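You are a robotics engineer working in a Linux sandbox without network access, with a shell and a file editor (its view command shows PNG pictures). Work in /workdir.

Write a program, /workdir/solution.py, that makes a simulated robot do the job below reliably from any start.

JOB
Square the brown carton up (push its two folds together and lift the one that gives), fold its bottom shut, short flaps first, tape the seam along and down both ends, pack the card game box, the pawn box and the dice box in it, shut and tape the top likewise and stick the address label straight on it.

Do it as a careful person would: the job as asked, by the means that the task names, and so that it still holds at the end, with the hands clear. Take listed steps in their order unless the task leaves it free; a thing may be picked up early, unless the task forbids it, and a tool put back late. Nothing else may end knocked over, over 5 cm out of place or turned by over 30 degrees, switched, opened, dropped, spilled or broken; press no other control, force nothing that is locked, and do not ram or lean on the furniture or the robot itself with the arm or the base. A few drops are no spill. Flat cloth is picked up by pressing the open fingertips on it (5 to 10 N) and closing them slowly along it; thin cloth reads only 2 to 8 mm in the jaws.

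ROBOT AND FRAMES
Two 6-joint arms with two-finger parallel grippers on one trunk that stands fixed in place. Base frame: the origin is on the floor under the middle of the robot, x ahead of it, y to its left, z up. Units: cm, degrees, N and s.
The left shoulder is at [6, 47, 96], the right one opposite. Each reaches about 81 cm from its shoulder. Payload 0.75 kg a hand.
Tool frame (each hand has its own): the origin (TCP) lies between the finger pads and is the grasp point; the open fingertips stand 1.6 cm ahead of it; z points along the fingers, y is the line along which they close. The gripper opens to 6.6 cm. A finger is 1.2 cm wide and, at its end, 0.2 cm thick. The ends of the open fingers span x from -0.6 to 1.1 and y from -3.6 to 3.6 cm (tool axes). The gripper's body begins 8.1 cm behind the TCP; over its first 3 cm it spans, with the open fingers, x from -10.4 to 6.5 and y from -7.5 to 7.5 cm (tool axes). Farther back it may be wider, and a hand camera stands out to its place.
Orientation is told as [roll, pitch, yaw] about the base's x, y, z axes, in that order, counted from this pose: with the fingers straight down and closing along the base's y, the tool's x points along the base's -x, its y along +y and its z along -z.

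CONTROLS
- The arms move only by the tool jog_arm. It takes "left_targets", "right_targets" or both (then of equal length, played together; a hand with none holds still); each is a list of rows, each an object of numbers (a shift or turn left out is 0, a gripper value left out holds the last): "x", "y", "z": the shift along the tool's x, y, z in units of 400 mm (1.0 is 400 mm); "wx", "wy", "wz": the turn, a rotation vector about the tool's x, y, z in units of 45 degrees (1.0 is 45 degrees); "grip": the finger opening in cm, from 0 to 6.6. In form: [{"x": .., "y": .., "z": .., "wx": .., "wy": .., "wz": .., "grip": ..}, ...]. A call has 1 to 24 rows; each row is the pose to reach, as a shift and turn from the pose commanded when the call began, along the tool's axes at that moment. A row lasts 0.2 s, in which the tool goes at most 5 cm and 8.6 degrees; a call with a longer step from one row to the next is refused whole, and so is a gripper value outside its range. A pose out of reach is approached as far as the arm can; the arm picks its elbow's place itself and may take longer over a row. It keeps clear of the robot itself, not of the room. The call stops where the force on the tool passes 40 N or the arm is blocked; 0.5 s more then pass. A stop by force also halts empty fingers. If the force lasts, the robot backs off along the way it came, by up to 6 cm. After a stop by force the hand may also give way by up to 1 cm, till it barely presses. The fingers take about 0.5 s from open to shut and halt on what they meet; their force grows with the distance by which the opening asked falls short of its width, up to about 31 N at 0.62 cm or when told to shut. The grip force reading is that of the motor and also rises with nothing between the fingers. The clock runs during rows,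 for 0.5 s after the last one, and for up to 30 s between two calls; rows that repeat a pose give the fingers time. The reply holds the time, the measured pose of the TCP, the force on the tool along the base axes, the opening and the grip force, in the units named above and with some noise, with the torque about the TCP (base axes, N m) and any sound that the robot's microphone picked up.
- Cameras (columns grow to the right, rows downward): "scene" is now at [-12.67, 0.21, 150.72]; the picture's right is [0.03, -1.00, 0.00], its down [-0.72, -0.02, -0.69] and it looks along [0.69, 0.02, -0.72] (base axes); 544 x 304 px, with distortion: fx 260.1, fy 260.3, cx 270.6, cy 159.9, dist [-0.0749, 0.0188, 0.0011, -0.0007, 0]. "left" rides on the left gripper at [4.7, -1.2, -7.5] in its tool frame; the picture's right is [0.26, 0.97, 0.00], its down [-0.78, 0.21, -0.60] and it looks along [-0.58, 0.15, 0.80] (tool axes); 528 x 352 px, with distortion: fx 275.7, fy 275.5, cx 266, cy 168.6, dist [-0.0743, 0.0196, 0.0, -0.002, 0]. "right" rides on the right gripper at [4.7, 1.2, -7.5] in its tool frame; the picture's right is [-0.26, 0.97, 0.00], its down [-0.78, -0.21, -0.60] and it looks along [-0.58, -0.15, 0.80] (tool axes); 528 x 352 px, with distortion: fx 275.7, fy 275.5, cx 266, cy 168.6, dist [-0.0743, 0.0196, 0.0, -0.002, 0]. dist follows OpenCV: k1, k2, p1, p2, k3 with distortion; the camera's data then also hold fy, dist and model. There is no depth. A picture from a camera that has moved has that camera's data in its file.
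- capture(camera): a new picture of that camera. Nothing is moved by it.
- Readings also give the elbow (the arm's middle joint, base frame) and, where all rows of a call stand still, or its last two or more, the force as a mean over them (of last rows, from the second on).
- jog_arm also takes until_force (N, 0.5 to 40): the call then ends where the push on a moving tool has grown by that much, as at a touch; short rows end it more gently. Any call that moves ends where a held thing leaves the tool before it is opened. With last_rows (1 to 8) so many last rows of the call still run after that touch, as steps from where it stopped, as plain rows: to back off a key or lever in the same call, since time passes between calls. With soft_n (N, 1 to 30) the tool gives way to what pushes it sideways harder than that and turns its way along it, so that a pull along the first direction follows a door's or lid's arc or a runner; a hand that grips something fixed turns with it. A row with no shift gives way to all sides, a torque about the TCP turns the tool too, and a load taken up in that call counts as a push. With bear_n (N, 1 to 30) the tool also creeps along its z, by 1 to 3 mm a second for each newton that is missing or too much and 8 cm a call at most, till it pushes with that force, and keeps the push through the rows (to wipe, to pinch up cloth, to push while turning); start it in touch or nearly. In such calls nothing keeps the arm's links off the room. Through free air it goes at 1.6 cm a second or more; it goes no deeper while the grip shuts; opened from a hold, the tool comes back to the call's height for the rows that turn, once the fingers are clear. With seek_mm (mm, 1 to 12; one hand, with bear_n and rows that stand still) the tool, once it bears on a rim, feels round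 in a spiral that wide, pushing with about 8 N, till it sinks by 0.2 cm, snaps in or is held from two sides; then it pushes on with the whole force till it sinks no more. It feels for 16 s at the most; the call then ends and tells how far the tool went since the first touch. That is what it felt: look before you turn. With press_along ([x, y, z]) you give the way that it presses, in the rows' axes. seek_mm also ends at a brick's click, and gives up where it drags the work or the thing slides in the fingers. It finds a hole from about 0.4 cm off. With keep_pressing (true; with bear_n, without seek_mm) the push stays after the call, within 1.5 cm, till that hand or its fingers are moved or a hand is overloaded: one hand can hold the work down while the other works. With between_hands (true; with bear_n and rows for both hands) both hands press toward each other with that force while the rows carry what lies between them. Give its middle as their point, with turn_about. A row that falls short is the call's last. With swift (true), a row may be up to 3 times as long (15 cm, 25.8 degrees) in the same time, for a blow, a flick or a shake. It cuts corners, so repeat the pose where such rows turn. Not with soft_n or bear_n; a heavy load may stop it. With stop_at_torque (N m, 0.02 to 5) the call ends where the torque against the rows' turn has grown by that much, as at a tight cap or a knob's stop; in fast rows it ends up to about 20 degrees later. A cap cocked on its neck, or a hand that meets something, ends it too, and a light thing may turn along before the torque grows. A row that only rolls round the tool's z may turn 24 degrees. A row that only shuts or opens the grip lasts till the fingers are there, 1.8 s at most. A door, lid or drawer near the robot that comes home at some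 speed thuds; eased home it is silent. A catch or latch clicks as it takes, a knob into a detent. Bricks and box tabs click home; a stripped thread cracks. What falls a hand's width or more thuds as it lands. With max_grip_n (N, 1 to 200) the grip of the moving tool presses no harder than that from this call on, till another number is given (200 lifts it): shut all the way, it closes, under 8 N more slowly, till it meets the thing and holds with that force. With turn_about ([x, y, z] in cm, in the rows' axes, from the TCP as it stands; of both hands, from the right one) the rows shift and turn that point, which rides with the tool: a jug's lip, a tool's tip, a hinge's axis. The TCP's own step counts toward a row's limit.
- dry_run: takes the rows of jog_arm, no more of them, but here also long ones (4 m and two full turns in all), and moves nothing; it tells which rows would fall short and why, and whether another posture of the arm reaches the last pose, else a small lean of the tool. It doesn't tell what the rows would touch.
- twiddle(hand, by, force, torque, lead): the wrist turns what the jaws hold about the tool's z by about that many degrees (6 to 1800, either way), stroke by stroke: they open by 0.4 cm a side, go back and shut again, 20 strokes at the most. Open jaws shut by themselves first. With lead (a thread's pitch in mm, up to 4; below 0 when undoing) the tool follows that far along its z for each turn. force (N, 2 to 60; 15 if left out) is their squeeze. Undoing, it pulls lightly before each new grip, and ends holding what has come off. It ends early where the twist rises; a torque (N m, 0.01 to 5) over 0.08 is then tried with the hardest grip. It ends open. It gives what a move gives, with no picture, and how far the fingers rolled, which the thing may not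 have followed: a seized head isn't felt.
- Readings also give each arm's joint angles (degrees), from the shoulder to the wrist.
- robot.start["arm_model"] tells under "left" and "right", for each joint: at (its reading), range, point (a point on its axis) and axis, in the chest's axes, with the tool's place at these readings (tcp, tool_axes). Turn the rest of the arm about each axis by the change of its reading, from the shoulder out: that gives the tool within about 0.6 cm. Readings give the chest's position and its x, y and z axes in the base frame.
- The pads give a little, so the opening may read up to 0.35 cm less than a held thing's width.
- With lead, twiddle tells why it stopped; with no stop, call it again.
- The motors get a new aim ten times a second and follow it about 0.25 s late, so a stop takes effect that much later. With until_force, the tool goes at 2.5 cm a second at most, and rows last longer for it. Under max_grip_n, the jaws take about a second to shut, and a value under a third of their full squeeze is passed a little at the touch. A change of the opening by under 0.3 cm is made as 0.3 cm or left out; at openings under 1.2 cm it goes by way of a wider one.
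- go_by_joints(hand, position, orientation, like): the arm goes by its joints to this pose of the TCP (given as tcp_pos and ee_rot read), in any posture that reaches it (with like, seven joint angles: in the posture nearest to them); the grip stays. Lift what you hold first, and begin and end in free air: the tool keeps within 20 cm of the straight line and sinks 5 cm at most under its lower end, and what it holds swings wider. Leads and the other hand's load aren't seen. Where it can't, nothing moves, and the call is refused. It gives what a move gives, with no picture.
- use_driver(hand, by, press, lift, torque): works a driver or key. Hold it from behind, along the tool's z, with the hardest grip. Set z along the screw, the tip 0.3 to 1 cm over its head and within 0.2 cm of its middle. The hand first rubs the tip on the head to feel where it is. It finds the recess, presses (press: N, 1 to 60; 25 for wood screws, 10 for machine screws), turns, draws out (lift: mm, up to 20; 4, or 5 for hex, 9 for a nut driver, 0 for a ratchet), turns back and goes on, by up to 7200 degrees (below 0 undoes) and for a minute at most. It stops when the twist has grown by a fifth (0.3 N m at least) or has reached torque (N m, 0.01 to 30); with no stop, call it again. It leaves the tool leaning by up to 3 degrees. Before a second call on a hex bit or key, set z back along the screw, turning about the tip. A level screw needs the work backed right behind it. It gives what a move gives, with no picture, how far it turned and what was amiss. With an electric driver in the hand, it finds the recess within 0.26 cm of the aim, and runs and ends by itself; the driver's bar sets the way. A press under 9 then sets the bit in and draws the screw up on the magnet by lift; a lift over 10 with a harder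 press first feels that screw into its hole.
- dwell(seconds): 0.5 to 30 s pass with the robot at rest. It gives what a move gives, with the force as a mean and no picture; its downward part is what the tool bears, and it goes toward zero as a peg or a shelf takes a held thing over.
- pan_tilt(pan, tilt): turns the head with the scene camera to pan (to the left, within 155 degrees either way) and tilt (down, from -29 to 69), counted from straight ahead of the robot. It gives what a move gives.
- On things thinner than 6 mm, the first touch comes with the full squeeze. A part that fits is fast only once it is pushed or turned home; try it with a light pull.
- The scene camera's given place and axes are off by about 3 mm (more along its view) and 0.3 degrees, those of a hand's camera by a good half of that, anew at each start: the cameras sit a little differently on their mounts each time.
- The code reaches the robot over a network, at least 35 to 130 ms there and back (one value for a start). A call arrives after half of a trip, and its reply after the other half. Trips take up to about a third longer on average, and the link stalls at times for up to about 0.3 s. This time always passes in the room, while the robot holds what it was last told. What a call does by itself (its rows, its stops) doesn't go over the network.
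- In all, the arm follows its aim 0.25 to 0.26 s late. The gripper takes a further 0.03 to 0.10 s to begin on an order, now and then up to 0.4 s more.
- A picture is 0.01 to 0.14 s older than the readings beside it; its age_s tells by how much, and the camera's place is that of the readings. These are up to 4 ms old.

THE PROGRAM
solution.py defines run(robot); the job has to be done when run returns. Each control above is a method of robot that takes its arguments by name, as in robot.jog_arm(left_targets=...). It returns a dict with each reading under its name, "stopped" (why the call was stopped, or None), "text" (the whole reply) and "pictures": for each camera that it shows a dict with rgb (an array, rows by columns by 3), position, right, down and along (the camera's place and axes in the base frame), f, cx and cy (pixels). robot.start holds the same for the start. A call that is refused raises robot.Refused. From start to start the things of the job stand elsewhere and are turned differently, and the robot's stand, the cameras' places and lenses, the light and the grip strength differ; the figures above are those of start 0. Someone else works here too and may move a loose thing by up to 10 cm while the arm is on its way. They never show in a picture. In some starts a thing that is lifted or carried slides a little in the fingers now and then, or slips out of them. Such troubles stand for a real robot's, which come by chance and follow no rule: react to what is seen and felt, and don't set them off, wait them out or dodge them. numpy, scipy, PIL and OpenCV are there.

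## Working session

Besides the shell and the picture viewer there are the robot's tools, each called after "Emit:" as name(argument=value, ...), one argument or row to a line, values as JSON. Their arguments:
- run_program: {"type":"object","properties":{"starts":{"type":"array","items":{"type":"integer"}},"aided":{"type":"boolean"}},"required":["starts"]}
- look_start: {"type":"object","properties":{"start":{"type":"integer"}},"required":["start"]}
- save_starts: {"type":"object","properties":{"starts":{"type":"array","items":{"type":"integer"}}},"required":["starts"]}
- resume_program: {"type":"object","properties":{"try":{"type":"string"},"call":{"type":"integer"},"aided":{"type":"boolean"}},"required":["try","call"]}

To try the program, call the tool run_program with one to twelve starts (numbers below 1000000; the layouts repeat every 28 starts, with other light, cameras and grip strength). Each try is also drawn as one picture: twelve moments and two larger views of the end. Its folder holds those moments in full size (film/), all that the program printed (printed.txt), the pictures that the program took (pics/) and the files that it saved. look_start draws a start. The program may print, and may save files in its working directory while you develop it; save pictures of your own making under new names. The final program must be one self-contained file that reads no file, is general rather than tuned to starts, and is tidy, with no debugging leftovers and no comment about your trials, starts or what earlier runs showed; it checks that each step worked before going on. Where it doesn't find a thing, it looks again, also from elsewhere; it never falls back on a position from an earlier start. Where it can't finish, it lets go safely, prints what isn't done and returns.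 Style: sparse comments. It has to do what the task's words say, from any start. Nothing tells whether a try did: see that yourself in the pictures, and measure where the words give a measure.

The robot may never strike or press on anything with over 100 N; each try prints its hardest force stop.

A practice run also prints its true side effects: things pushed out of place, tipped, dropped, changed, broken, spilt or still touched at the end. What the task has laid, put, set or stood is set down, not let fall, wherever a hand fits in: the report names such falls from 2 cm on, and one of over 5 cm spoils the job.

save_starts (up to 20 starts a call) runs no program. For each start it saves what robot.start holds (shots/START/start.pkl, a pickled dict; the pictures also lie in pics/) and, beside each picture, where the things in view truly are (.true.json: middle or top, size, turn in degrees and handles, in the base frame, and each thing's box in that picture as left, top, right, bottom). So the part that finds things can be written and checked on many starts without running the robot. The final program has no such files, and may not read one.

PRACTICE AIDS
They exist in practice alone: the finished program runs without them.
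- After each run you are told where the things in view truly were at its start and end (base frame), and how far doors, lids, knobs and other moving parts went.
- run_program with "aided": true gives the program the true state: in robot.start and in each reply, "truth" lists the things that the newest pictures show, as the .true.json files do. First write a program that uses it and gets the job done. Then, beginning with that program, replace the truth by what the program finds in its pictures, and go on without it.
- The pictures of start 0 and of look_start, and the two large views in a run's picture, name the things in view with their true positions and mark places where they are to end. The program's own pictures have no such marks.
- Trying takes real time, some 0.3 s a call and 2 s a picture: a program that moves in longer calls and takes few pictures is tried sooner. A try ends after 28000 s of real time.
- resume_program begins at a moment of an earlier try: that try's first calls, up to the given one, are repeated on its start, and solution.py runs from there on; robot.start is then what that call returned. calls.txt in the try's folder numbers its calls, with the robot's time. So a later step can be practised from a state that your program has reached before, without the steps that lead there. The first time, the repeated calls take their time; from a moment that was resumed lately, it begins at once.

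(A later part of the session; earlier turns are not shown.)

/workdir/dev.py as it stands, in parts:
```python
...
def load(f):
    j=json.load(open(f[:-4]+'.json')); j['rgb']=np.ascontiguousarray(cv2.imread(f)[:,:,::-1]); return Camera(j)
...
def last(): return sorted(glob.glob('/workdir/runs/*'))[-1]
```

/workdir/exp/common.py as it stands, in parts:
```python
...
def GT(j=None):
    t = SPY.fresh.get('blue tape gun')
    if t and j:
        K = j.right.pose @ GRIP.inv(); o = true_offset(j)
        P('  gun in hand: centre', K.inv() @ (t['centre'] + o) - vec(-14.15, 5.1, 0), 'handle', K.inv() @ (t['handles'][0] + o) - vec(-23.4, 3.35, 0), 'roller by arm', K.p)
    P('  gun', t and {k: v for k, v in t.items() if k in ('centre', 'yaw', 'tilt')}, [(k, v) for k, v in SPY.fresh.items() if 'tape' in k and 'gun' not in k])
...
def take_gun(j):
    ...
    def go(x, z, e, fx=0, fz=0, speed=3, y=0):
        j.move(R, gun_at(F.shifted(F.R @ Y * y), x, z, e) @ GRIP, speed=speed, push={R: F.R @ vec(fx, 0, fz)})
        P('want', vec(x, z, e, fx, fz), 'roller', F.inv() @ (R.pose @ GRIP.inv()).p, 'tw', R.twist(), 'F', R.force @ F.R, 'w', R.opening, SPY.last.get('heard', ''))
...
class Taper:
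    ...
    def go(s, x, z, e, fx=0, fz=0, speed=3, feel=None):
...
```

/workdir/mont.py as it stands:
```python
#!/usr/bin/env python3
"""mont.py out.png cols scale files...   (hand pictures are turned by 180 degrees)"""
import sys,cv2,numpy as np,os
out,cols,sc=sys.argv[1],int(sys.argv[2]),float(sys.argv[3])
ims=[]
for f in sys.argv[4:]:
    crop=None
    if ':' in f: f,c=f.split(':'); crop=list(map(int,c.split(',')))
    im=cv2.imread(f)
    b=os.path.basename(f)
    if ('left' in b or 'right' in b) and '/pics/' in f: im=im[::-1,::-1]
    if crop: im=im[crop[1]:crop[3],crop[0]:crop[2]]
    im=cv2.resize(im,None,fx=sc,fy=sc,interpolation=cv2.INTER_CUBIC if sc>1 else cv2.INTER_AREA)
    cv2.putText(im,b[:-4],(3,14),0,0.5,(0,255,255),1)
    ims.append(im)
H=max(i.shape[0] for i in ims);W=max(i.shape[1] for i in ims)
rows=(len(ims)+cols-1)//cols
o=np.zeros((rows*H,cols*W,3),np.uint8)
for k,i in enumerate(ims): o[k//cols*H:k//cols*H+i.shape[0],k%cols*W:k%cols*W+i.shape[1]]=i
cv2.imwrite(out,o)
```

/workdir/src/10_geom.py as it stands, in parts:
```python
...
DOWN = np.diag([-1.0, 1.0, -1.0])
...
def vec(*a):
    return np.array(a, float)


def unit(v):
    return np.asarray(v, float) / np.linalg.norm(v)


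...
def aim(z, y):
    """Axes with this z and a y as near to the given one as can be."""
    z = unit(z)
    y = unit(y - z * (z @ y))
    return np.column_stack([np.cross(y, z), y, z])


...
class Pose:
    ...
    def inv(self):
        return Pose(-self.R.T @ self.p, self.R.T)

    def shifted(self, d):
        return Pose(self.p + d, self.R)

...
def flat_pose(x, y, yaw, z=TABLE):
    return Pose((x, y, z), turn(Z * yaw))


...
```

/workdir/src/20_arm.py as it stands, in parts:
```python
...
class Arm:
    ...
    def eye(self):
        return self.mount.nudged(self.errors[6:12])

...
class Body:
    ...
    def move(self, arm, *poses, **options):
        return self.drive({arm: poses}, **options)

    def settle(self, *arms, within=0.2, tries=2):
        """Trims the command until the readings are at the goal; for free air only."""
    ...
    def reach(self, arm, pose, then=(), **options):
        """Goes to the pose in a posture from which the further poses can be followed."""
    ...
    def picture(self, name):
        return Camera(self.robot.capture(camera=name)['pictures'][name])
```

View /workdir/tmp/m.png

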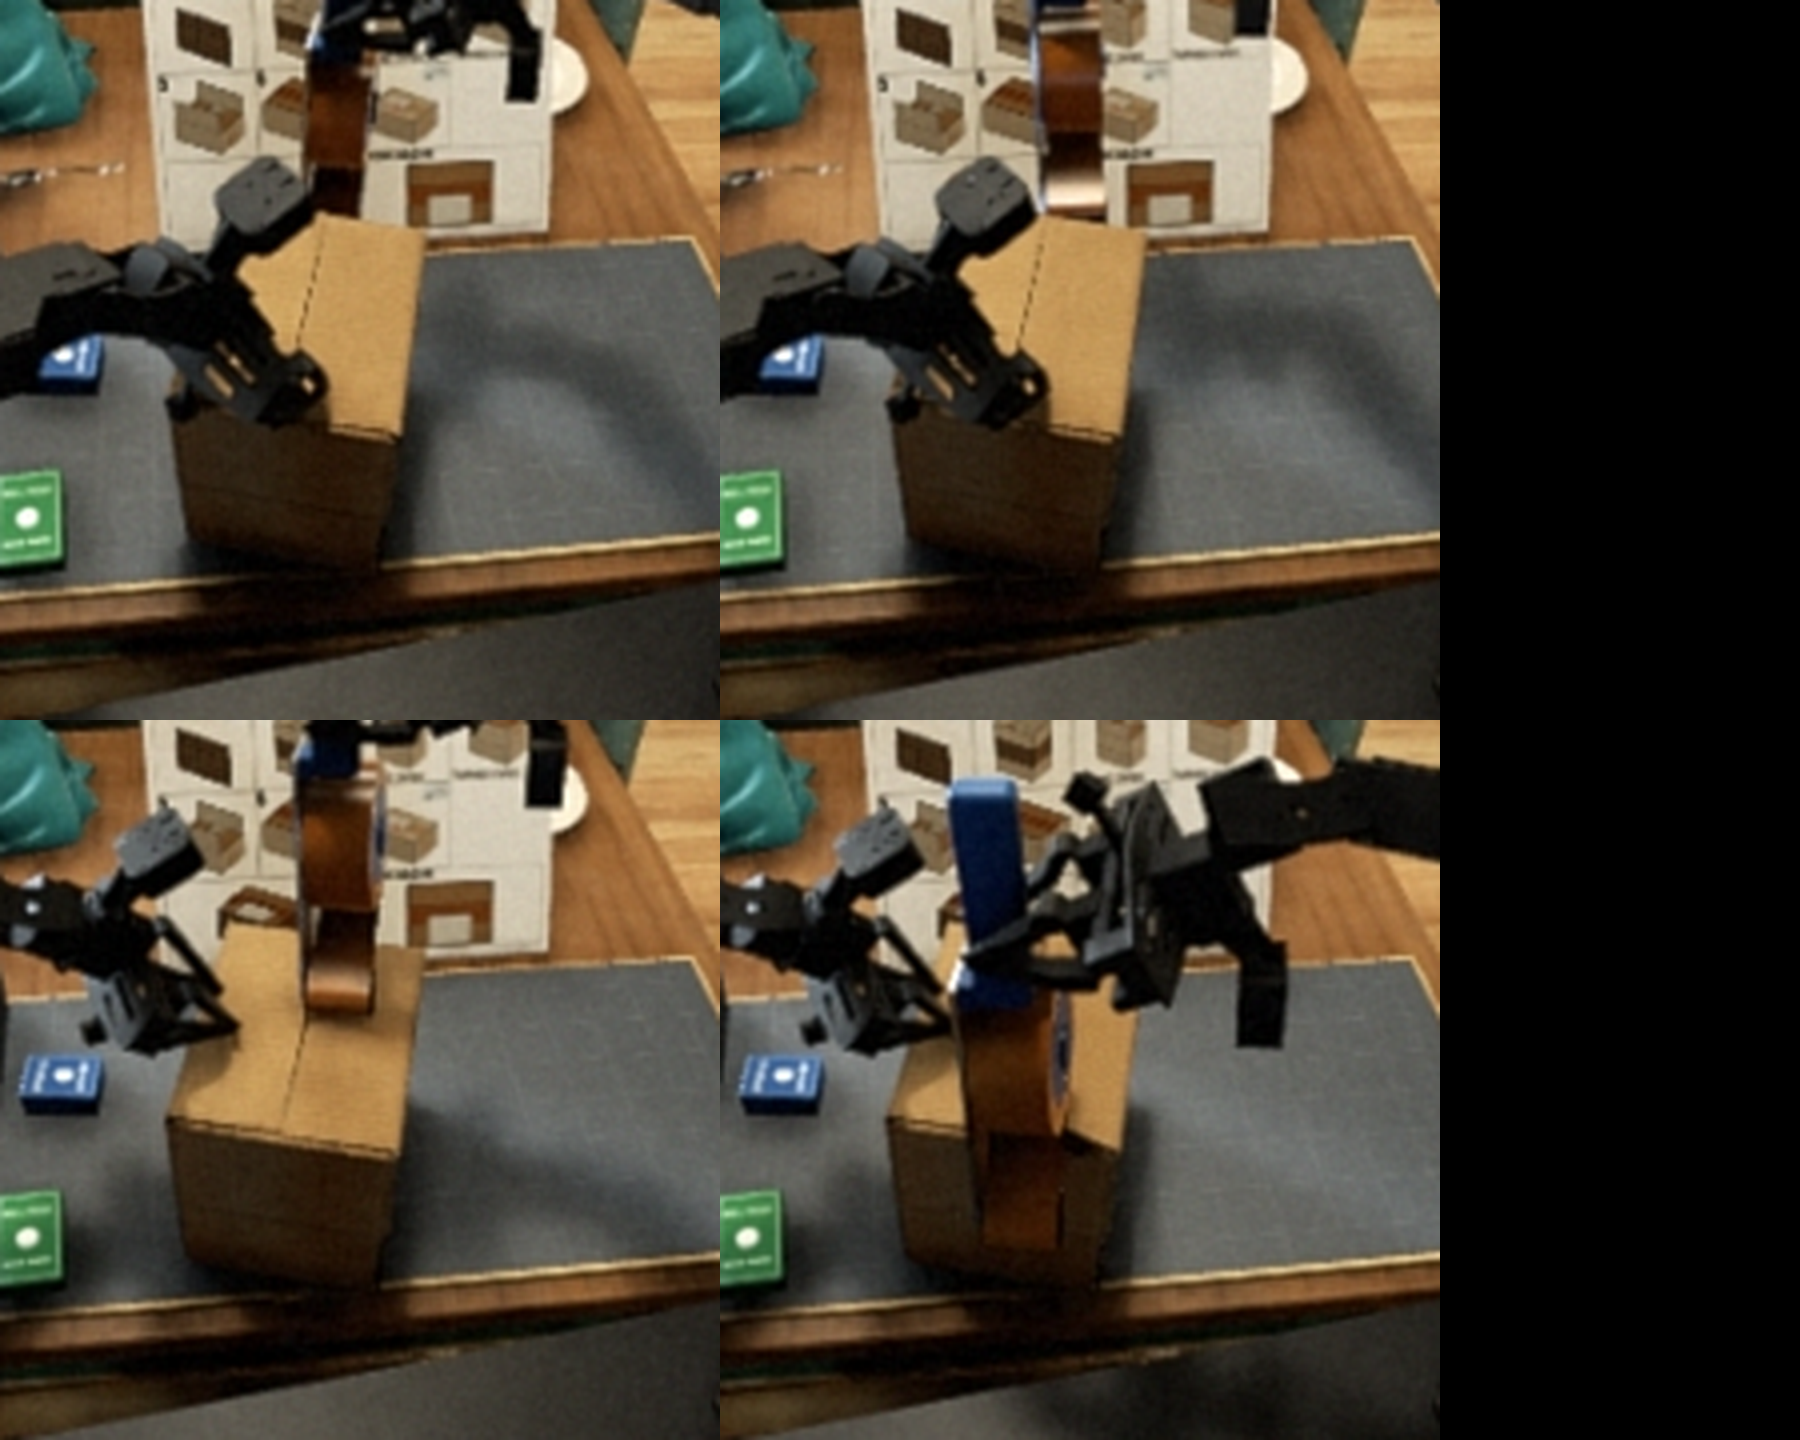

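```bash
cd /workdir && for r in 040 042 043 045 046 047 048; do echo == $r; grep -h -E "want|is \[" runs/${r}_start0/log.txt | sed -E 's/ F \[[^]]*\]//; s/  +/ /g' | cut -c1-130; done; python3 - <<'E'
import pickle
for r in ('042','049'):
    d=pickle.load(open(f'runs/{r}_start0/dev.pkl','rb'))
    print([(e['n'],e['clock'],e['heard']) for e in d['log'] if e.get('heard')])
E
```

```text
== 040
[164] want (12.4, -5) roller [11.96 -0.36 -5.28] tw 0.62
[165] want (12.4, -3) roller [11.99 -0.24 -2.97] tw 0.6
[166] want (12.4, -1) roller [11.96 -0.19 -1.12] tw 0.58
[167] want (12.4, 0) roller [11.96 -0.11 -0.19] tw 0.68
[169] want (np.float64(12.239230484541325), np.float64(0.7999999999999998)) roller [11.95 -0.3 0.26] tw 0.44
[170] want (np.float64(11.799999999999999), np.float64(1.2392304845413262)) roller [11.92 -0.69 -0.25] tw 0.34
[171] want (np.float64(11.2), np.float64(1.4)) roller [11.88 -0.81 -0.19] tw 0.02
[174] want (9, 1.4) roller [11.17 -1.39 -0.12] tw 0.61
[175] want (7, 1.4) roller [ 9.71 -1.76 -0.04] tw 0.72
[176] want (5, 1.4) roller [ 8. -2.1 0.05] tw 0.8
[177] want (3, 1.4) roller [ 6.34 -1.87 0.76] tw 0.9
== 042
[164] want [12.4 -5. 88. ] roller [11.96 -0.36 -5.28] tw 0.62 w 2.17
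[165] want [12.4 -0.5 88. ] roller [11.99 -0.23 -0.34] tw 0.5 w 2.17
[166] want [12.4 0.5 88. ] roller [11.76 -0.14 1.08] tw -0.22 w 2.17
[167] want [12.4 2. 88. ] roller [12.39 -0.19 2.15] tw -0.18 w 2.17
[168] want [12.4 5. 85. ] roller [12.41 -0.31 5.06] tw -0.24 w 2.17
[171] want [ 9. 4. 80.] roller [8.65 0.12 3.9 ] tw -0.2 w 2.17
[172] want [ 7. 3. 80.] roller [6.68 0.05 2.86] tw -0.2 w 2.17
[174] want [ 7. 1.5 80. ] roller [6.67 0.11 1.81] tw -0.27 w 2.17
[175] want [ 5. 1.5 80. ] roller [ 5.41 -0.37 1.78] tw 0.1 w 2.17
[176] want [ 3. 1.5 80. ] roller [ 3.38 -0.49 1.78] tw 0.07 w 2.17
[179] want [ 3. 6. 80.] roller [ 2.83 -0.15 6.07] tw -0.2 w 2.17
== 043
[164] want [12.4 -5. 96. ] roller [12.06 -0.1 -5.16] tw 0.29 w 2.17
[165] want [12.4 -4. 96. ] roller [12.07 -0.14 -4.4 ] tw 0.29 w 2.17
[166] want [ 12.4 -4. 103. ] roller [11.96 -0.08 -2.38] tw 0.78 w 2.17
[167] want [ 12.4 -5. 103. ] roller [11.65 -0.35 -3.06] tw 0.68 w 2.18
[168] want [ 12.4 -5. 103. ] roller [11.36 -0.4 -3.34] tw 0.78 w 2.23
[169] want [ 12.4 -4.3 103. ] roller [11.29 -0.29 -2.21] tw 0.37 w 2.23
[170] want [ 12.4 -3.6 103. ] roller [10.91 0.34 -3.46] tw 0.54 w 2.25
== 045
[154] want [16. -2. 90. 0. 0.] roller [ 15.66 -13.06 -2.34] tw -0.08 w 2.17 
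[155] want [15. -5. 90. 0. 0.] roller [14.72 0.08 -5.53] tw -0.09 w 2.17 
[159] want [13. -5. 90. 0. 0.] roller [12.87 0.01 -5.34] tw -0.17 w 2.17 
[160] want [12.4 -5. 92. -2. 0. ] roller [12.51 0.01 -5.23] tw 0.47 w 2.17 
[161] want [12.4 -4.3 92. -3. 0. ] roller [12.45 -0.02 -4.63] tw 0.56 w 2.17 
[162] want [12.4 -3.6 92. -4. 0. ] roller [12.24 0. -4. ] tw 0.76 w 2.17 
[163] want [12.4 -2.9 92. -5. 0. ] roller [11.99 0.18 -3.33] tw 0.94 w 2.18 rip
[164] want [12.4 -2.2 92. -5.5 0. ] roller [11.57 0.22 -2.52] tw 0.94 w 2.21 
== 046
[159] want [12.4 -6.5 90. 0. 0. ] roller [12.69 -0.04 -6.82] tw -0.07 w 2.17 
[160] want [12.4 -6.5 92. -3. 0. ] roller [12.49 0.09 -6.74] tw 0.61 w 2.17 
[161] want [12.4 -6.5 92. -4. 0. ] roller [12.34 0.01 -6.72] tw 0.71 w 2.17 
[162] want [12.4 -6.5 92. -4.4 0. ] roller [12.23 0. -6.7 ] tw 0.71 w 2.17 
[163] want [12.4 -6.5 92. -4.8 0. ] roller [12.22 0. -6.7 ] tw 0.79 w 2.17 
[164] want [12.4 -6.5 92. -5.2 0. ] roller [12.1 0.02 -6.69] tw 0.81 w 2.18 
[165] want [12.4 -6.5 92. -3.5 0. ] roller [12.07 0.04 -6.7 ] tw 0.47 w 2.18 
[166] want [12.4 -5. 92. -3.5 0. ] roller [12.06 0.03 -5.36] tw 0.57 w 2.18 
[167] want [12.4 -3.5 92. -2.5 0. ] roller [12.06 -0.05 -3.78] tw 0.28 w 2.18 
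[168] want [12.4 -2. 92. -1.5 0. ] roller [12.05 -0.06 -2.31] tw 0.13 w 2.18 
[169] want [12.4 -1. 92. -3.5 0. ] roller [12.06 -0.05 -1.48] tw 0.55 w 2.18 
[170] want [12.4 -0.4 92. -3.5 0. ] roller [12.03 -0.05 -0.85] tw 0.53 w 2.18 
[171] want [12.2 0. 92. -3.5 0. ] roller [12.05 0.06 -0.23] tw 0.6 w 2.18 
[172] want [12.2 0.3 92. -3.5 0. ] roller [12.03 -0.01 -0.18] tw 0.66 w 2.18 
[173] want [12.2 0.6 92. -3. 0. ] roller [12.05 -0.02 0.17] tw 0.49 w 2.18 
[174] want [12.2 0.9 92. -2.5 0. ] roller [11.79 0.09 0.86] tw 0.21 w 2.18 
[175] want [12.2 1.2 92. -2. 0. ] roller [11.55 0.21 1.07] tw 0.13 w 2.18 
[176] want [12.2 1.5 92. -1. 0. ] roller [11.59 0.17 1.16] tw 0.01 w 2.18 
[177] want [10.8 1.6 90. 0. -2. ] roller [11.72 -0.37 0.99] tw 0.17 w 2.17 
[178] want [10.8 1.6 90. 0. -6. ] roller [12.12 -0.96 0.25] tw 0.27 w 2.17 
[179] want [ 9. 1.6 90. -1. -6. ] roller [11.39 -1.48 -0.34] tw 0.68 w 2.23 rip
[180] want [ 7. 1.6 90. -1. -4. ] roller [ 9.74 -1.42 -0.03] tw 0.69 w 2.32 
[181] want [ 5. 1.6 90. -1. -2. ] roller [ 7.84 -0.95 1.18] tw 0.88 w 2.44 rip
[182] want [ 3. 1.6 90. -1. 0. ] roller [1.66 0.48 2.06] tw -0.25 w 2.18 rip
== 047
== 048
[158] want [16. -2. 90. 0. 0.] roller [ 15.93 -12.86 -2.4 ] tw -0.01 w 2.17 
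[159] want [15. -6. 90. 0. 0.] roller [14.89 0.11 -6.43] tw -0.11 w 2.17 
[164] want [12.8 -6.5 92. 0. 0. ] roller [12.67 0.08 -6.66] tw 0.02 w 2.17 
[165] want [12.4 -6.5 92. -3. 0. ] roller [12.38 -0.08 -6.58] tw 0.53 w 2.17 
[166] want [12.4 -6.5 92. -5. 0. ] roller [11.79 0.05 -6.52] tw 0.78 w 2.21 
[167] want [12.4 -6.5 92. -6. 0. ] roller [11.19 0.12 -6.47] tw 0.84 w 2.25 
[168] want [12.4 -6.5 92. -7. 0. ] roller [10.33 0.54 -6.32] tw 0.95 w 2.32 
[169] want [12.4 -6.5 92. -8. 0. ] roller [ 9.87 0.79 -6.22] tw 1.08 w 2.37 
[170] want [12.4 -6.5 92. -9. 0. ] roller [ 9.07 1.1 -6.17] tw 1.07 w 2.44 
[171] want [ 12.4 -6.5 92. -10. 0. ] roller [ 8.74 1.28 -6.09] tw 1.22 w 2.45 
[174] want [ 12.4 -5. 92. -10. 0. ] roller [ 8.42 1.38 -4.65] tw 1.05 w 2.48 
[175] want [ 12.4 -3.5 92. -10. 0. ] roller [ 8.34 1.35 -3.05] tw 1.11 w 2.49 rip
[176] want [12.4 -2. 92. -7. 0. ] roller [ 8.35 1.38 -1.5 ] tw 0.39 w 2.49 
[177] want [ 12.4 -0.5 92. -10. 0. ] roller [ 8.31 1.36 -0. ] tw 1.1 w 2.49 rip
[178] want [12.4 -0.2 92. -3. 0. ] roller [10.44 0.51 0.53] tw 0.05 w 2.32 
[(174, 248.0, 'rip'), (175, 249.4, 'rip'), (176, 250.7, 'rip')]
[(169, 250.8, 'rip'), (178, 262.0, 'snap')]
```

```bash
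cd /workdir && python3 mont.py tmp/m.png 2 1.5 runs/049_start0/pics/231_left.png $(ls runs/042_start0/pics/*.png | grep -v 000_ | tail -3); ls runs/042_start0/pics; sed -n '/^def experiment/,$p' runs/042_start0/solution.py
```

```text
204_scene.json
204_scene.png
210_scene.json
210_scene.png
211_left.json
211_left.png
214_scene.json
214_scene.png
218_scene.json
218_scene.png
219_left.json
219_left.png
221_scene.json
221_scene.png
222_left.json
222_left.png
def experiment(j):
    L, R = j.left, j.right
    F = j.planned
    R.contact = GRIP.inv() @ np.zeros(3)
    def go(x, z, e, fx=0, fz=0, speed=3):
        j.move(R, gun_at(F, x, z, e) @ GRIP, speed=speed, push={R: F.R @ vec(fx, 0, fz)})
        P('want', vec(x, z, e), 'roller', F.inv() @ (R.pose @ GRIP.inv()).p, 'tw', R.twist(), 'F', R.force, 'w', R.opening)
    R.push = F.R @ vec(-0.5, 0, 0)
    go(12.4, -5, 88, -4, 0)
    go(12.4, -0.5, 88, -4, 0)
    go(12.4, 0.5, 88, -1.5, 0)
    go(12.4, 2, 88); go(12.4, 5, 85); j.picture('scene'); j.picture('left')
    go(9, 4, 80); go(7, 3, 80); j.picture('scene'); GT(j)
    go(7, 1.5, 80, 0, -6); go(5, 1.5, 80, 0, -6); go(3, 1.5, 80, 0, -6);  j.picture('scene'); GT(j); j.picture('left')
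    go(3, 6, 80); j.picture('scene'); j.picture('left')
```

View /workdir/tmp/m.png

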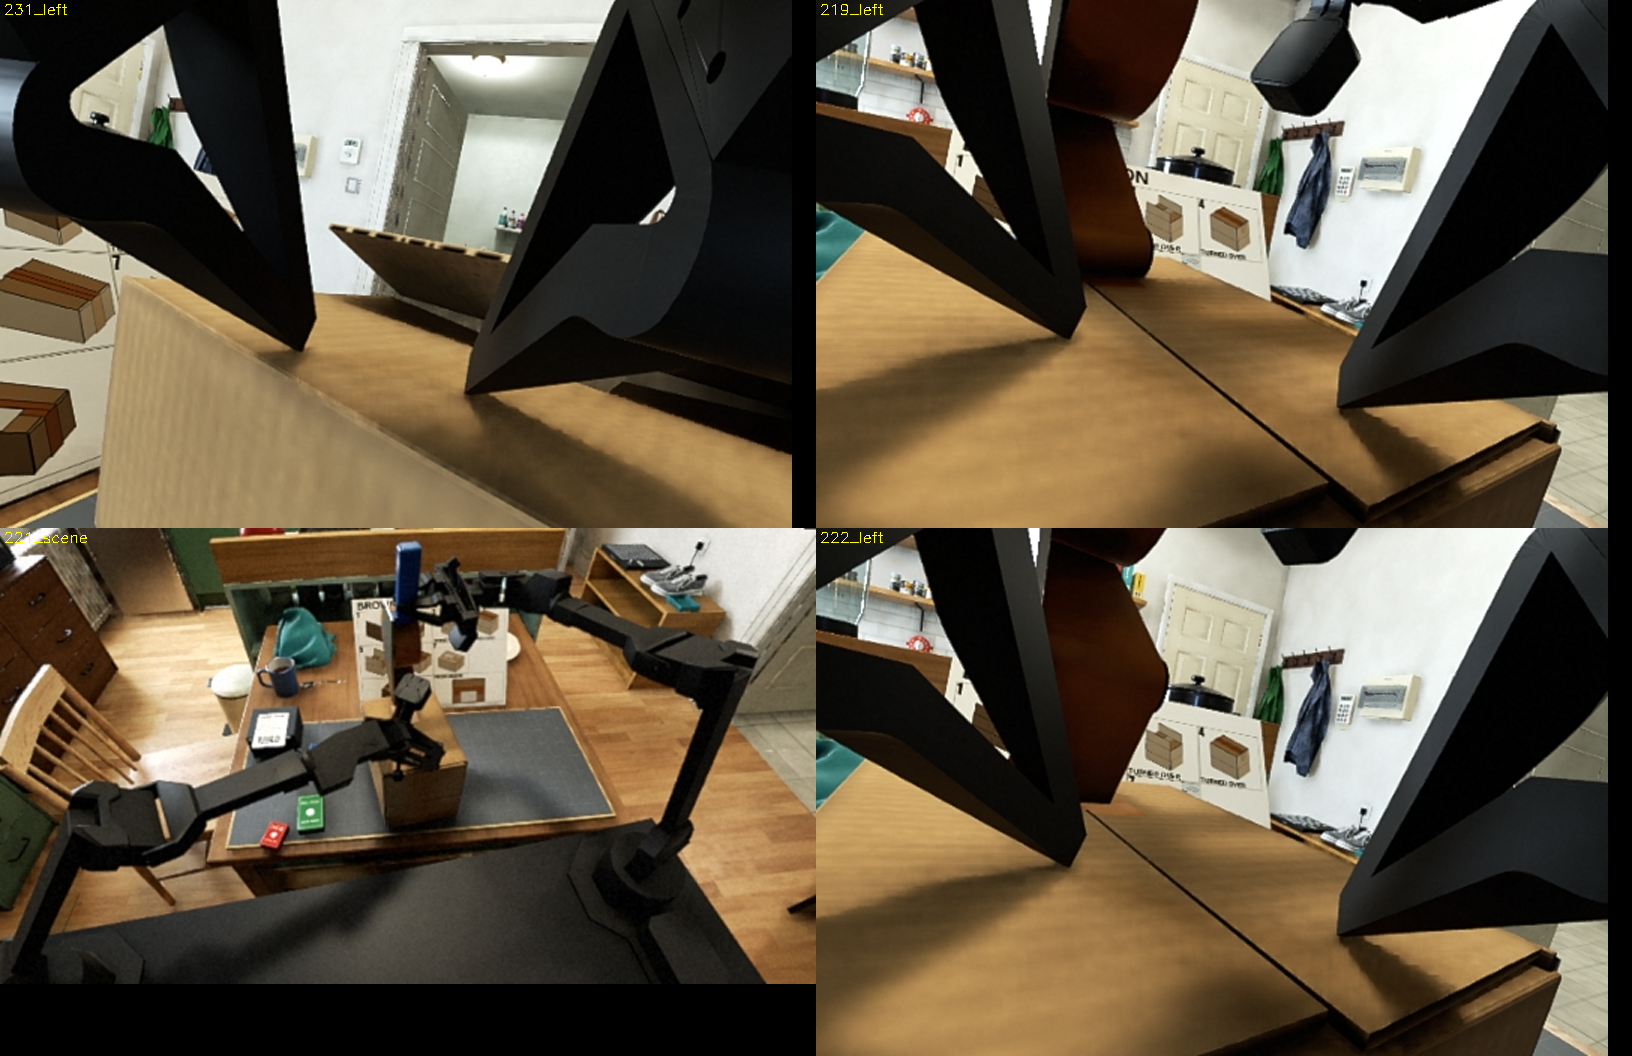

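```bash
cd /workdir
cat src/50_job.py; cat src/40_carton.py; sed -n '/^def experiment/,$p' runs/048_start0/solution.py; cat dry.py
```

```text
class Job(Body):
    def look(self, arm, slack=0.7, learn=True):
        """A picture of this hand's camera, placed by the board's lines where they show."""
        camera = self.picture(arm.name).at(arm.camera_pose())
        found = locate_camera(camera, self.board, slack)
        if found is None:
            return camera
        if learn:
            arm.learn(*found)
        expected = np.diag(np.repeat([0.6 * slack, 0.3 * slack], 3) ** 2)
        change = expected @ np.linalg.solve(expected + found[1], found[0].minus(arm.camera_pose()))
        return camera.at(arm.camera_pose().nudged(change))

    def overview(self):
        camera = self.picture('scene')
        return camera.at(camera.pose.nudged(self.head_error))

    def park_pose(self, arm):
        return Pose((22, 52 * arm.side, 108), DOWN)

    def get_bearings(self):
        for arm in (self.left, self.right):
            self.jump(arm, Pose((30, 38 * arm.side, 108), DOWN))
        self.drive({arm: [self.park_pose(arm)] for arm in (self.left, self.right)})
        for pan, tilt in ((-12, 50), (0, 45), (-25, 55)):
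            self.take(self.robot.pan_tilt(pan=pan, tilt=tilt))
            camera = self.picture('scene')
            self.board = find_board(camera)
            found = self.board and locate_camera(camera, self.board, 0.3)
            if found:
                break
        else:
            raise Failed('the packing board was not found')
        self.head_error = found[0].minus(camera.pose)
        self.first_view = camera.at(found[0])
        views = {self.right: [((40, -42, 100), (0, 20, 0)), ((45, -30, 97), (20, 0, 90)), ((40, -18, 99), (10, -5, -50))],
                 self.left: [((36, 22, 100), (-10, 20, 0)), ((45, 22, 99), (-5, 0, -90)), ((40, 16, 99), (-25, 0, 40))]}
        for k in range(3):
            self.drive({arm: [Pose(poses[k][0], from_rpy(poses[k][1]))] for arm, poses in views.items()})
            for arm in views:
                self.look(arm, slack=(3, 1.5, 1.5)[k])
        for arm in views:
            if np.sqrt(np.diag(arm.doubt)[:6]).max() > 1.5:
                raise Failed(f'the {arm.name} camera could not be placed on the board')


LONG, WIDE, HIGH, FLAP, CARD = 22.0, 16.0, 10.0, 8.0, 0.4
SIDES = ('front', 'back', 'left', 'right')
TOP, BOTTOM = 1, -1


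class Carton:
    """Its frame lies in the middle of the tube: x along the long walls, z toward the top."""

    def __init__(self, pose, angle, flaps=None):
        self.pose, self.angle = pose, angle
        self.flaps = dict(flaps or {(side, end): 0.0 for side in SIDES for end in (TOP, BOTTOM)})

    def wall(self, side):
        """Middle of the wall's inner face, half its length, its direction and its outward normal."""
        slant = vec(-cosd(self.angle), sind(self.angle), 0)
        if side in ('front', 'back'):
            sign = 1 if side == 'back' else -1
            return sign * slant * WIDE / 2, LONG / 2, X, sign * Y
        sign = 1 if side == 'left' else -1
        return sign * X * LONG / 2, WIDE / 2, slant, sign * np.cross(slant, Z)

    def flap(self, side, end, angle=None):
        """Middle of the flap's hinge, the way to its free edge and its outward normal."""
        middle, half, _, normal = self.wall(side)
        angle = self.flaps[side, end] if angle is None else angle
        hinge = middle + normal * CARD / 2 + end * Z * (HIGH / 2 + (0.04 if half > WIDE / 2 else -0.3))
        return hinge, end * Z * cosd(angle) - normal * sind(angle), normal * cosd(angle) + end * Z * sind(angle)
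def experiment(j):
    L, R = j.left, j.right
    F = j.planned
    take_gun(j)
    go = goer(j, F)
    j.move(R, R.goal.shifted(6 * Z), speed=10)
    go(16, -2, 90, y=-13, speed=12); go(15, -6, 90, speed=10); j.settle(R); TC(j); GT(j); j.picture('right')
    go(12.8, -6.5, 92)
    for f in (3, 5, 6, 7, 8, 9, 10):
        go(12.4, -6.5, 92, -f, 0)
        if R.twist() > 1.2: break
    TC(j); GT(j); j.picture('right')
    for z, k in ((-5, 1), (-3.5, 1), (-2, 0.7), (-0.5, 1)): go(12.4, z, 92, -f * k, 0)
    go(12.4, -0.2, 92, -3, 0);  TC(j); GT(j)
# offline run of solution.py with a robot that follows exactly; catches reach errors
import sys, os, pickle, numpy as np
sys.path.insert(0, '/workdir'); import shape
g = {'__name__': 'sol'}
src = open('/workdir/solution.py').read()
exec(compile(src, 'solution.py', 'exec'), g)
class Stub:
    class Refused(Exception): pass
    def __init__(s): s.start = pickle.load(open('/workdir/shots/0/start.pkl', 'rb')) if not g['RESUME'] else {}; s.t = 0; s.lo = {}; s.hi = {}
    def __getattr__(s, name):
        def call(**kw):
            job = g['SPY'].job; r = dict(stopped=None, text='', clock=s.t)
            tr = {}
            for a in (job.left, job.right):
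                tr[a] = [(a.joints, a.opening)]
                q = a.joints; p = a.reading; w = a.opening
                rows = kw.get(a.name + '_targets')
                if rows:
                    last = g['Pose']()
                    for row in rows:
                        l = g['Pose'](40 * np.array([row[k] for k in 'xyz']), g['turn'](45 * np.array([row['w' + k] for k in 'xyz'])))
                        d = l.minus(last); last = l; w = row.get('grip', w)
                        if np.linalg.norm(d[:3]) > 8.6 or np.linalg.norm(d[3:]) > 5: print('ROW TOO LONG', g['SPY'].n, d.round(1))
                        p = a.command @ l; q2 = a.solve(p.shifted(a.errors[12:]), q)[0]
                        if abs(q2 - q).max() > 14: print('FAST JOINT', g['SPY'].n, a.name, (q2 - q).round(), q.round())
                        q = q2; tr[a].append((q, w))
                        s.lo[a.name] = np.minimum(s.lo.get(a.name, q), q); s.hi[a.name] = np.maximum(s.hi.get(a.name, q), q)
                if kw.get('hand') == a.name: q = np.delete(kw['like'], 2); p = a.chain(q)[0]
                r.update({a.name + '_tcp_pos': p.p, a.name + '_ee_rot': g['to_rpy'](p.R), a.name + '_joint angles': np.insert(q, 2, 0), a.name + '_ft_force': [0, 0, 0], a.name + '_torque': [0, 0, 0], a.name + '_gripper_width': w})
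            n = max(map(len, tr.values())); worst = {}
            for k in sorted(set(range(1, n, 3)) | {n - 1} - {0}):
                cl = {a: shape.cloud(a, t[min(k, len(t) - 1)][0] + a.errors[:6], t[min(k, len(t) - 1)][1]) for a, t in tr.items()}
                found = {'arms': shape.gap(*cl.values())}
                for a, c in cl.items():
                    found[a.name + ' table'] = min((round(float((v[:, 2] - np.where(v[:, 0] < 21, 83.3, 75.9)).min()), 1) + 1.5 * (p == 'finger'), p) for p, v in c.items())
                    for key, ob in job.__dict__.get('obstacles', {}).items(): found[a.name + ' ' + key] = shape.gap({p: v for p, v in c.items() if p != 'finger'}, {key: ob})
                for key, f in found.items(): worst[key] = min(worst.get(key, f), f)
            for key, f in worst.items():
                if f[0] < (2.5 if key == 'arms' else 1.2): print('NEAR', g['SPY'].n + 1, key, *f)
            s.t += 0.6 + 0.2 * max(len(kw.get(k + '_targets', [])) for k in ('left', 'right')) + kw.get('seconds', 0)
            if name == 'capture': r['pictures'] = {kw['camera']: pickle.load(open('/workdir/shots/0/start.pkl', 'rb'))['pictures'][kw['camera']]}
            return r
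        return call
os.makedirs('/workdir/tmp/dry', exist_ok=True); os.chdir('/workdir/tmp/dry')
r = Stub(); g['run'](r)
log = open('log.txt').read()
print(log if len(sys.argv) > 1 else log[log.index('Traceback'):] if 'Traceback' in log else 'ok', 'time', round(r.t))
for k in r.lo: print(k, r.lo[k].round(), r.hi[k].round())
```

```bash
cd /workdir && cat >> exp/common.py <<'E'
def watch(arm, eye, target, up=-1):
    z = unit(np.asarray(target, float) - eye); cam = Pose(eye, aim(z, -up * Z))
    return cam @ arm.eye.inv()
E
cat > exp/b.py <<'E'
def experiment(j):
    L, R = j.left, j.right
    F = flat_pose(45, -22, -20, 77.1)
    j.move(L, Pose((36, 16, 104), DOWN)); j.move(R, Pose((45, -40, 102), DOWN), grip=5.5)
    j.reach(L, watch(L, F @ vec(-1, 21, 9), F @ vec(0, 0, 4)), grip=6.6)
    take_gun(j)
    t = Taper(j, F); go = t.go
    j.move(R, R.goal.shifted(6 * Z), speed=10)
    go(8, 5, 70, speed=12); j.settle(R); go(8, 1.4, 70); go(8, 1.3, 70, 0, -7)
    for x in (7, 6, 5, 4, 3): go(x, 1.3, 70, 0, -7)
    j.picture('left')
    for x in (2, 1, 0): go(x, 1.3, 70, 0, -2.5)
    j.picture('left')
    for x in (-1, -2, -3): go(x, 1.3, 70, 0, -7)
    j.picture('left'); GT(j)
    for e in range(78, 130, 4):
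        go(-3, 1.3, e, 0, -6)
        if SPY.last.get('heard') == 'snap': break
    j.picture('left'); j.picture('scene'); GT(j)
    go(-3, 6, e); j.picture('left'); go(-3, 10, 80, speed=10); j.move(R, R.goal.shifted(-12 * Y)); j.picture('scene')
E
./mk exp/b.py 007_start0 14
```

```text
Traceback (most recent call last):
  File "solution.py", line 678, in run
    experiment(job)
    ~~~~~~~~~~^^^^^
  File "solution.py", line 813, in experiment
    j.reach(L, watch(L, F @ vec(-1, 21, 9), F @ vec(0, 0, 4)), grip=6.6)
    ~~~~~~~^^^^^^^^^^^^^^^^^^^^^^^^^^^^^^^^^^^^^^^^^^^^^^^^^^^^^^^^^^^^^
  File "solution.py", line 423, in reach
    raise Failed(f'the {arm.name} arm has no posture for the work at {np.round(pose.p)}')
sol.Failed: the left arm has no posture for the work at [ 49. -10.  83.]

[16] real time 0.14
 time 4
left [43.  6. 74. -4. 55. 46.] [48. 14. 96.  2. 91. 74.]
right [10.  4. 87. -4. 72.  8.] [39.  8. 93.  1. 86. 81.]
```

```bash
cd /workdir && sed -i 's/watch(L, F @ vec(-1, 21, 9), F @ vec(0, 0, 4))/watch(L, vec(36, 3, 87), F @ vec(0, 0, 3))/' exp/b.py && ./mk exp/b.py 007_start0 14
```

```text
NEAR 21 right table -6.7 gun
NEAR 24 right table 0.4 gun
NEAR 30 right table -0.2 gun
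NEAR 41 right table 1.0 gun
NEAR 42 right table 1.0 gun
NEAR 43 right table 1.0 gun
NEAR 45 right table 0.7 gun
NEAR 46 right table 0.8 gun
NEAR 47 right table 0.8 gun
NEAR 48 right table 0.7 gun
NEAR 49 right table 0.6 gun
NEAR 50 right table 0.5 gun
NEAR 51 right table 0.4 gun
NEAR 52 right table 0.3 gun
NEAR 53 right table -0.1 gun
NEAR 54 right table -0.6 gun
NEAR 55 right table -1.0 gun
NEAR 56 right table -1.4 gun
NEAR 57 right table -1.9 gun
NEAR 60 right table 0.6 gun
ok time 67
left [ 43.   6.  74.  -7.  22. -50.] [57. 40. 96. 22. 91. 74.]
right [-19. -12.  79.  -4.  29. -12.] [ 39.  39. 135. 104.  86. 107.]
```

Emit:
resume_program(
  try="007_start0",
  call=14,
  aided=true,
)

```text
start 0: the program ran to its end; ended at 86 s after 52 calls; force stops 0; side effects: swap gun is still touched; picture: runs/050_start0/film.png
truly, at the start (base frame, cm): card game box middle [38.0, 9.3, 77.0], turned -94.0 degrees; brown carton inside top [42.0, -8.8, 84.2], turned -97.0 degrees; pawn box middle [53.7, 5.5, 77.4], turned -16.0 degrees; dice box middle [33.9, 17.3, 76.9], turned -115.0 degrees; address label middle [60.5, 16.8, 83.4], turned -97.0 degrees; brown carton front bottom flap middle [37.4, -8.3, 76.1], turned to 0.0 degrees (shut 90.0, open 0.0); brown carton left bottom flap middle [38.1, -5.3, 76.7], turned to 0.0 degrees (shut 90.0, open 0.0); brown carton back bottom flap middle [35.6, -24.2, 77.0], turned to 0.0 degrees (shut 90.0, open 0.0); brown carton left wall middle [46.8, -6.3, 76.7], turned to 2.0 degrees (shut 90.0, open 0.0); brown carton back wall middle [44.6, -25.2, 77.0], turned to 178.0 degrees (shut 90.0, open 0.0); packing board middle [47.5, -17.5, 75.4], turned -97.0 degrees; label feeder middle [63.1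, 16.5, 79.6], turned -97.0 degrees; brown carton left top flap middle [55.5, -7.3, 76.7], turned to 0.0 degrees (shut 90.0, open 0.0); brown carton front top flap middle [55.5, -10.4, 76.1], turned to 0.0 degrees (shut 90.0, open 0.0); brown carton back top flap middle [53.7, -26.2, 77.0], turned to 0.0 degrees (shut 90.0, open 0.0)
truly, at the end (base frame, cm): card game box middle [38.0, 9.3, 77.0], turned -94.0 degrees; brown carton inside top [42.0, -8.8, 84.2], turned -97.0 degrees; dice box middle [33.9, 17.3, 76.9], turned -115.0 degrees; address label middle [60.5, 16.8, 83.4], turned -97.0 degrees; brown carton left bottom flap middle [38.1, -5.3, 76.7], turned to 0.0 degrees (shut 90.0, open 0.0); blue tape gun middle [43.9, -33.5, 101.2], turned -16.0 degrees; brown carton front bottom flap middle [37.3, -8.3, 76.1], turned to 0.0 degrees (shut 90.0, open 0.0); brown carton left wall middle [46.8, -6.3, 76.7], turned to 2.0 degrees (shut 90.0, open 0.0); packing board middle [47.5, -17.5, 75.4], turned -97.0 degrees; brown carton left top flap middle [55.4, -7.3, 76.7], turned to 0.0 degrees (shut 90.0, open 0.0); brown carton front top flap middle [55.5, -10.4, 76.1], turned to 0.0 degrees (shut 90.0, open 0.0); brown carton back bottom flap middle [35.5, -24.2, 77.0], turned to 0.0 degrees (shut 90.0, open 0.0); brown carton back wall middle [44.6, -25.2, 77.0], turned to 178.0 degrees (shut 90.0, open 0.0); brown carton back top flap middle [53.7, -26.2, 77.0], turned to 0.4 degrees (shut 90.0, open 0.0); label feeder middle [63.1, 16.5, 79.6], turned -97.0 degrees; carton leaflet middle [77.8, -28.3, 88.3], turned -97.0 degrees
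truly, parts that move: brown carton front bottom flap turns from 90 (shut) to 0 (open) degrees: 0 at the start, 0 to 0 on the way, 0 at the end; brown carton left bottom flap turns from 90 (shut) to 0 (open) degrees: 0 at the start, 0 to 0 on the way, 0 at the end; brown carton back bottom flap turns from 90 (shut) to 0 (open) degrees: 0 at the start, 0 to 0 on the way, 0 at the end; brown carton left wall turns from 90 (shut) to 0 (open) degrees: 2 at the start, 2 to 2 on the way, 2 at the end; brown carton back wall turns from 90 (shut) to 0 (open) degrees: 178 at the start, 178 to 178 on the way, 178 at the end; brown carton left top flap turns from 90 (shut) to 0 (open) degrees: 0 at the start, 0 to 0 on the way, 0 at the end; brown carton front top flap turns from 90 (shut) to 0 (open) degrees: 0 at the start, 0 to 0 on the way, 0 at the end; brown carton back top flap turns from 90 (shut) to 0 (open) degrees: 0 at the start, 0 to 0.4 on the way, 0.4 at the end
```

```bash
cd /workdir && ./lg | sed -E 's/  +/ /g; s/skew 0.0 N [-0-9.]+ //'; ./see 3 1.1 6
```

```text
runs/050_start0
[24] r tip [ 42.7 -50.4 86.7] miss [-0.4 0.1 -0.3 0.1 0.1 -0. ] tw -0.02 F [ 0.6 -0.8 -6.7] w 2.17
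[25] gun in hand: centre [ 0.28 0.02 -0.12] handle [ 0.12 0.07 -0.05] roller by arm [ 59.7 -52.87 78.88]
[25] gun {'centre': [47.0, -48.5, 85.7], 'yaw': 3.0, 'tilt': 30} []
[28] [ 8. 5. 70. 0. 0.] is [7.64 0.41 4.82] e 71 Fz -3.5 w 2.17 
[31] [ 8. 1.4 70. 0. 0. ] is [7.9 0.19 1.4 ] e 70 Fz -0.8 w 2.17 
[32] [ 8. 1.3 70. 0. -7. ] is [8. 0.21 1.39] e 69 Fz 10.9 w 2.17 
[33] [ 7. 1.3 70. 0. -7. ] is [ 7.39 -0.29 1.42] e 69 Fz 1.5 w 2.17 
[34] [ 6. 1.3 70. 0. -7. ] is [ 6.43 -0.45 1.39] e 69 Fz 1.9 w 2.17 
[35] [ 5. 1.3 70. 0. -7. ] is [ 5.53 -0.51 1.43] e 69 Fz 2.0 w 2.17 
[36] [ 4. 1.3 70. 0. -7. ] is [ 4.45 -0.4 1.44] e 69 Fz 2.9 w 2.17 
[37] [ 3. 1.3 70. 0. -7. ] is [ 3.49 -0.42 1.47] e 69 Fz 1.1 w 2.17 
[39] [ 2. 1.3 70. 0. -2.5] is [ 2.22 -0.22 1.47] e 69 Fz -2.5 w 2.17 
[40] [ 1. 1.3 70. 0. -2.5] is [ 1.2 -0.23 1.47] e 69 Fz -1.8 w 2.17 
[41] [ 0. 1.3 70. 0. -2.5] is [ 0.07 -0.2 1.49] e 69 Fz -3.0 w 2.17 
[43] [-1. 1.3 70. 0. -7. ] is [-0.72 -0.31 1.49] e 69 Fz 1.9 w 2.17 
[44] [-2. 1.3 70. 0. -7. ] is [-1.65 -0.38 1.49] e 69 Fz 2.4 w 2.17 
[45] [-3. 1.3 70. 0. -7. ] is [-2.63 -0.33 1.5 ] e 69 Fz 2.7 w 2.17 
[46] gun in hand: centre [ 0.26 0. -0.25] handle [ 0.13 -0.05 -0.09] roller by arm [ 42.42 -21.41 78.6 ]
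[46] gun {'centre': [41.9, -21.2, 93.4], 'yaw': -18.0, 'tilt': 91} []
[47] [-3. 1.3 78. 0. -6. ] is [-2.64 -0.16 1.52] e 77 Fz 3.6 w 2.17 
[48] [-3. 1.3 82. 0. -6. ] is [-2.62 -0.23 1.54] e 81 Fz 4.1 w 2.17 
[49] [-3. 1.3 86. 0. -6. ] is [-2.52 -0.2 1.52] e 84 Fz 5.1 w 2.17 
[50] [-3. 1.3 90. 0. -6. ] is [-2.41 -0.14 1.51] e 89 Fz 5.5 w 2.17 
[51] [-3. 1.3 94. 0. -6. ] is [-2.31 -0.13 1.5 ] e 92 Fz 5.0 w 2.17 
[52] [-3. 1.3 98. 0. -6. ] is [-2.28 -0.18 1.47] e 96 Fz 5.6 w 2.17 
[53] [ -3. 1.3 102. 0. -6. ] is [-2.15 -0.18 1.4 ] e 101 Fz 6.4 w 2.17 
[54] [ -3. 1.3 106. 0. -6. ] is [-2.33 -0.22 1.25] e 105 Fz 6.4 w 2.18 
[55] [ -3. 1.3 110. 0. -6. ] is [-2.56 -0.36 1.12] e 108 Fz 4.5 w 2.2 
[56] [ -3. 1.3 114. 0. -6. ] is [-2.44 -0.41 0.98] e 112 Fz 3.6 w 2.2 
[57] [ -3. 1.3 118. 0. -6. ] is [-2.54 -0.51 0.82] e 116 Fz 4.1 w 2.21 
[58] [ -3. 1.3 122. 0. -6. ] is [-2.42 -0.56 0.63] e 120 Fz 4.9 w 2.23 
[59] [ -3. 1.3 126. 0. -6. ] is [-2.45 -0.59 0.54] e 124 Fz 3.1 w 2.23 
[61] gun in hand: centre [ 0.24 -0.31 -0.18] handle [ 0.02 0.29 -0.07] roller by arm [ 42.49 -21.72 77.64]
[61] gun {'centre': [53.3, -25.4, 86.5], 'yaw': 161.0, 'tilt': 90} []
[62] [ -3. 6. 126. 0. 0.] is [-2.62 -0.28 5.57] e 124 Fz -7.8 w 2.17 
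[64] [-3. 10. 80. 0. 0.] is [-3.39 -0.18 9.86] e 80 Fz -3.7 w 2.17 
[66] real time 161.98
```

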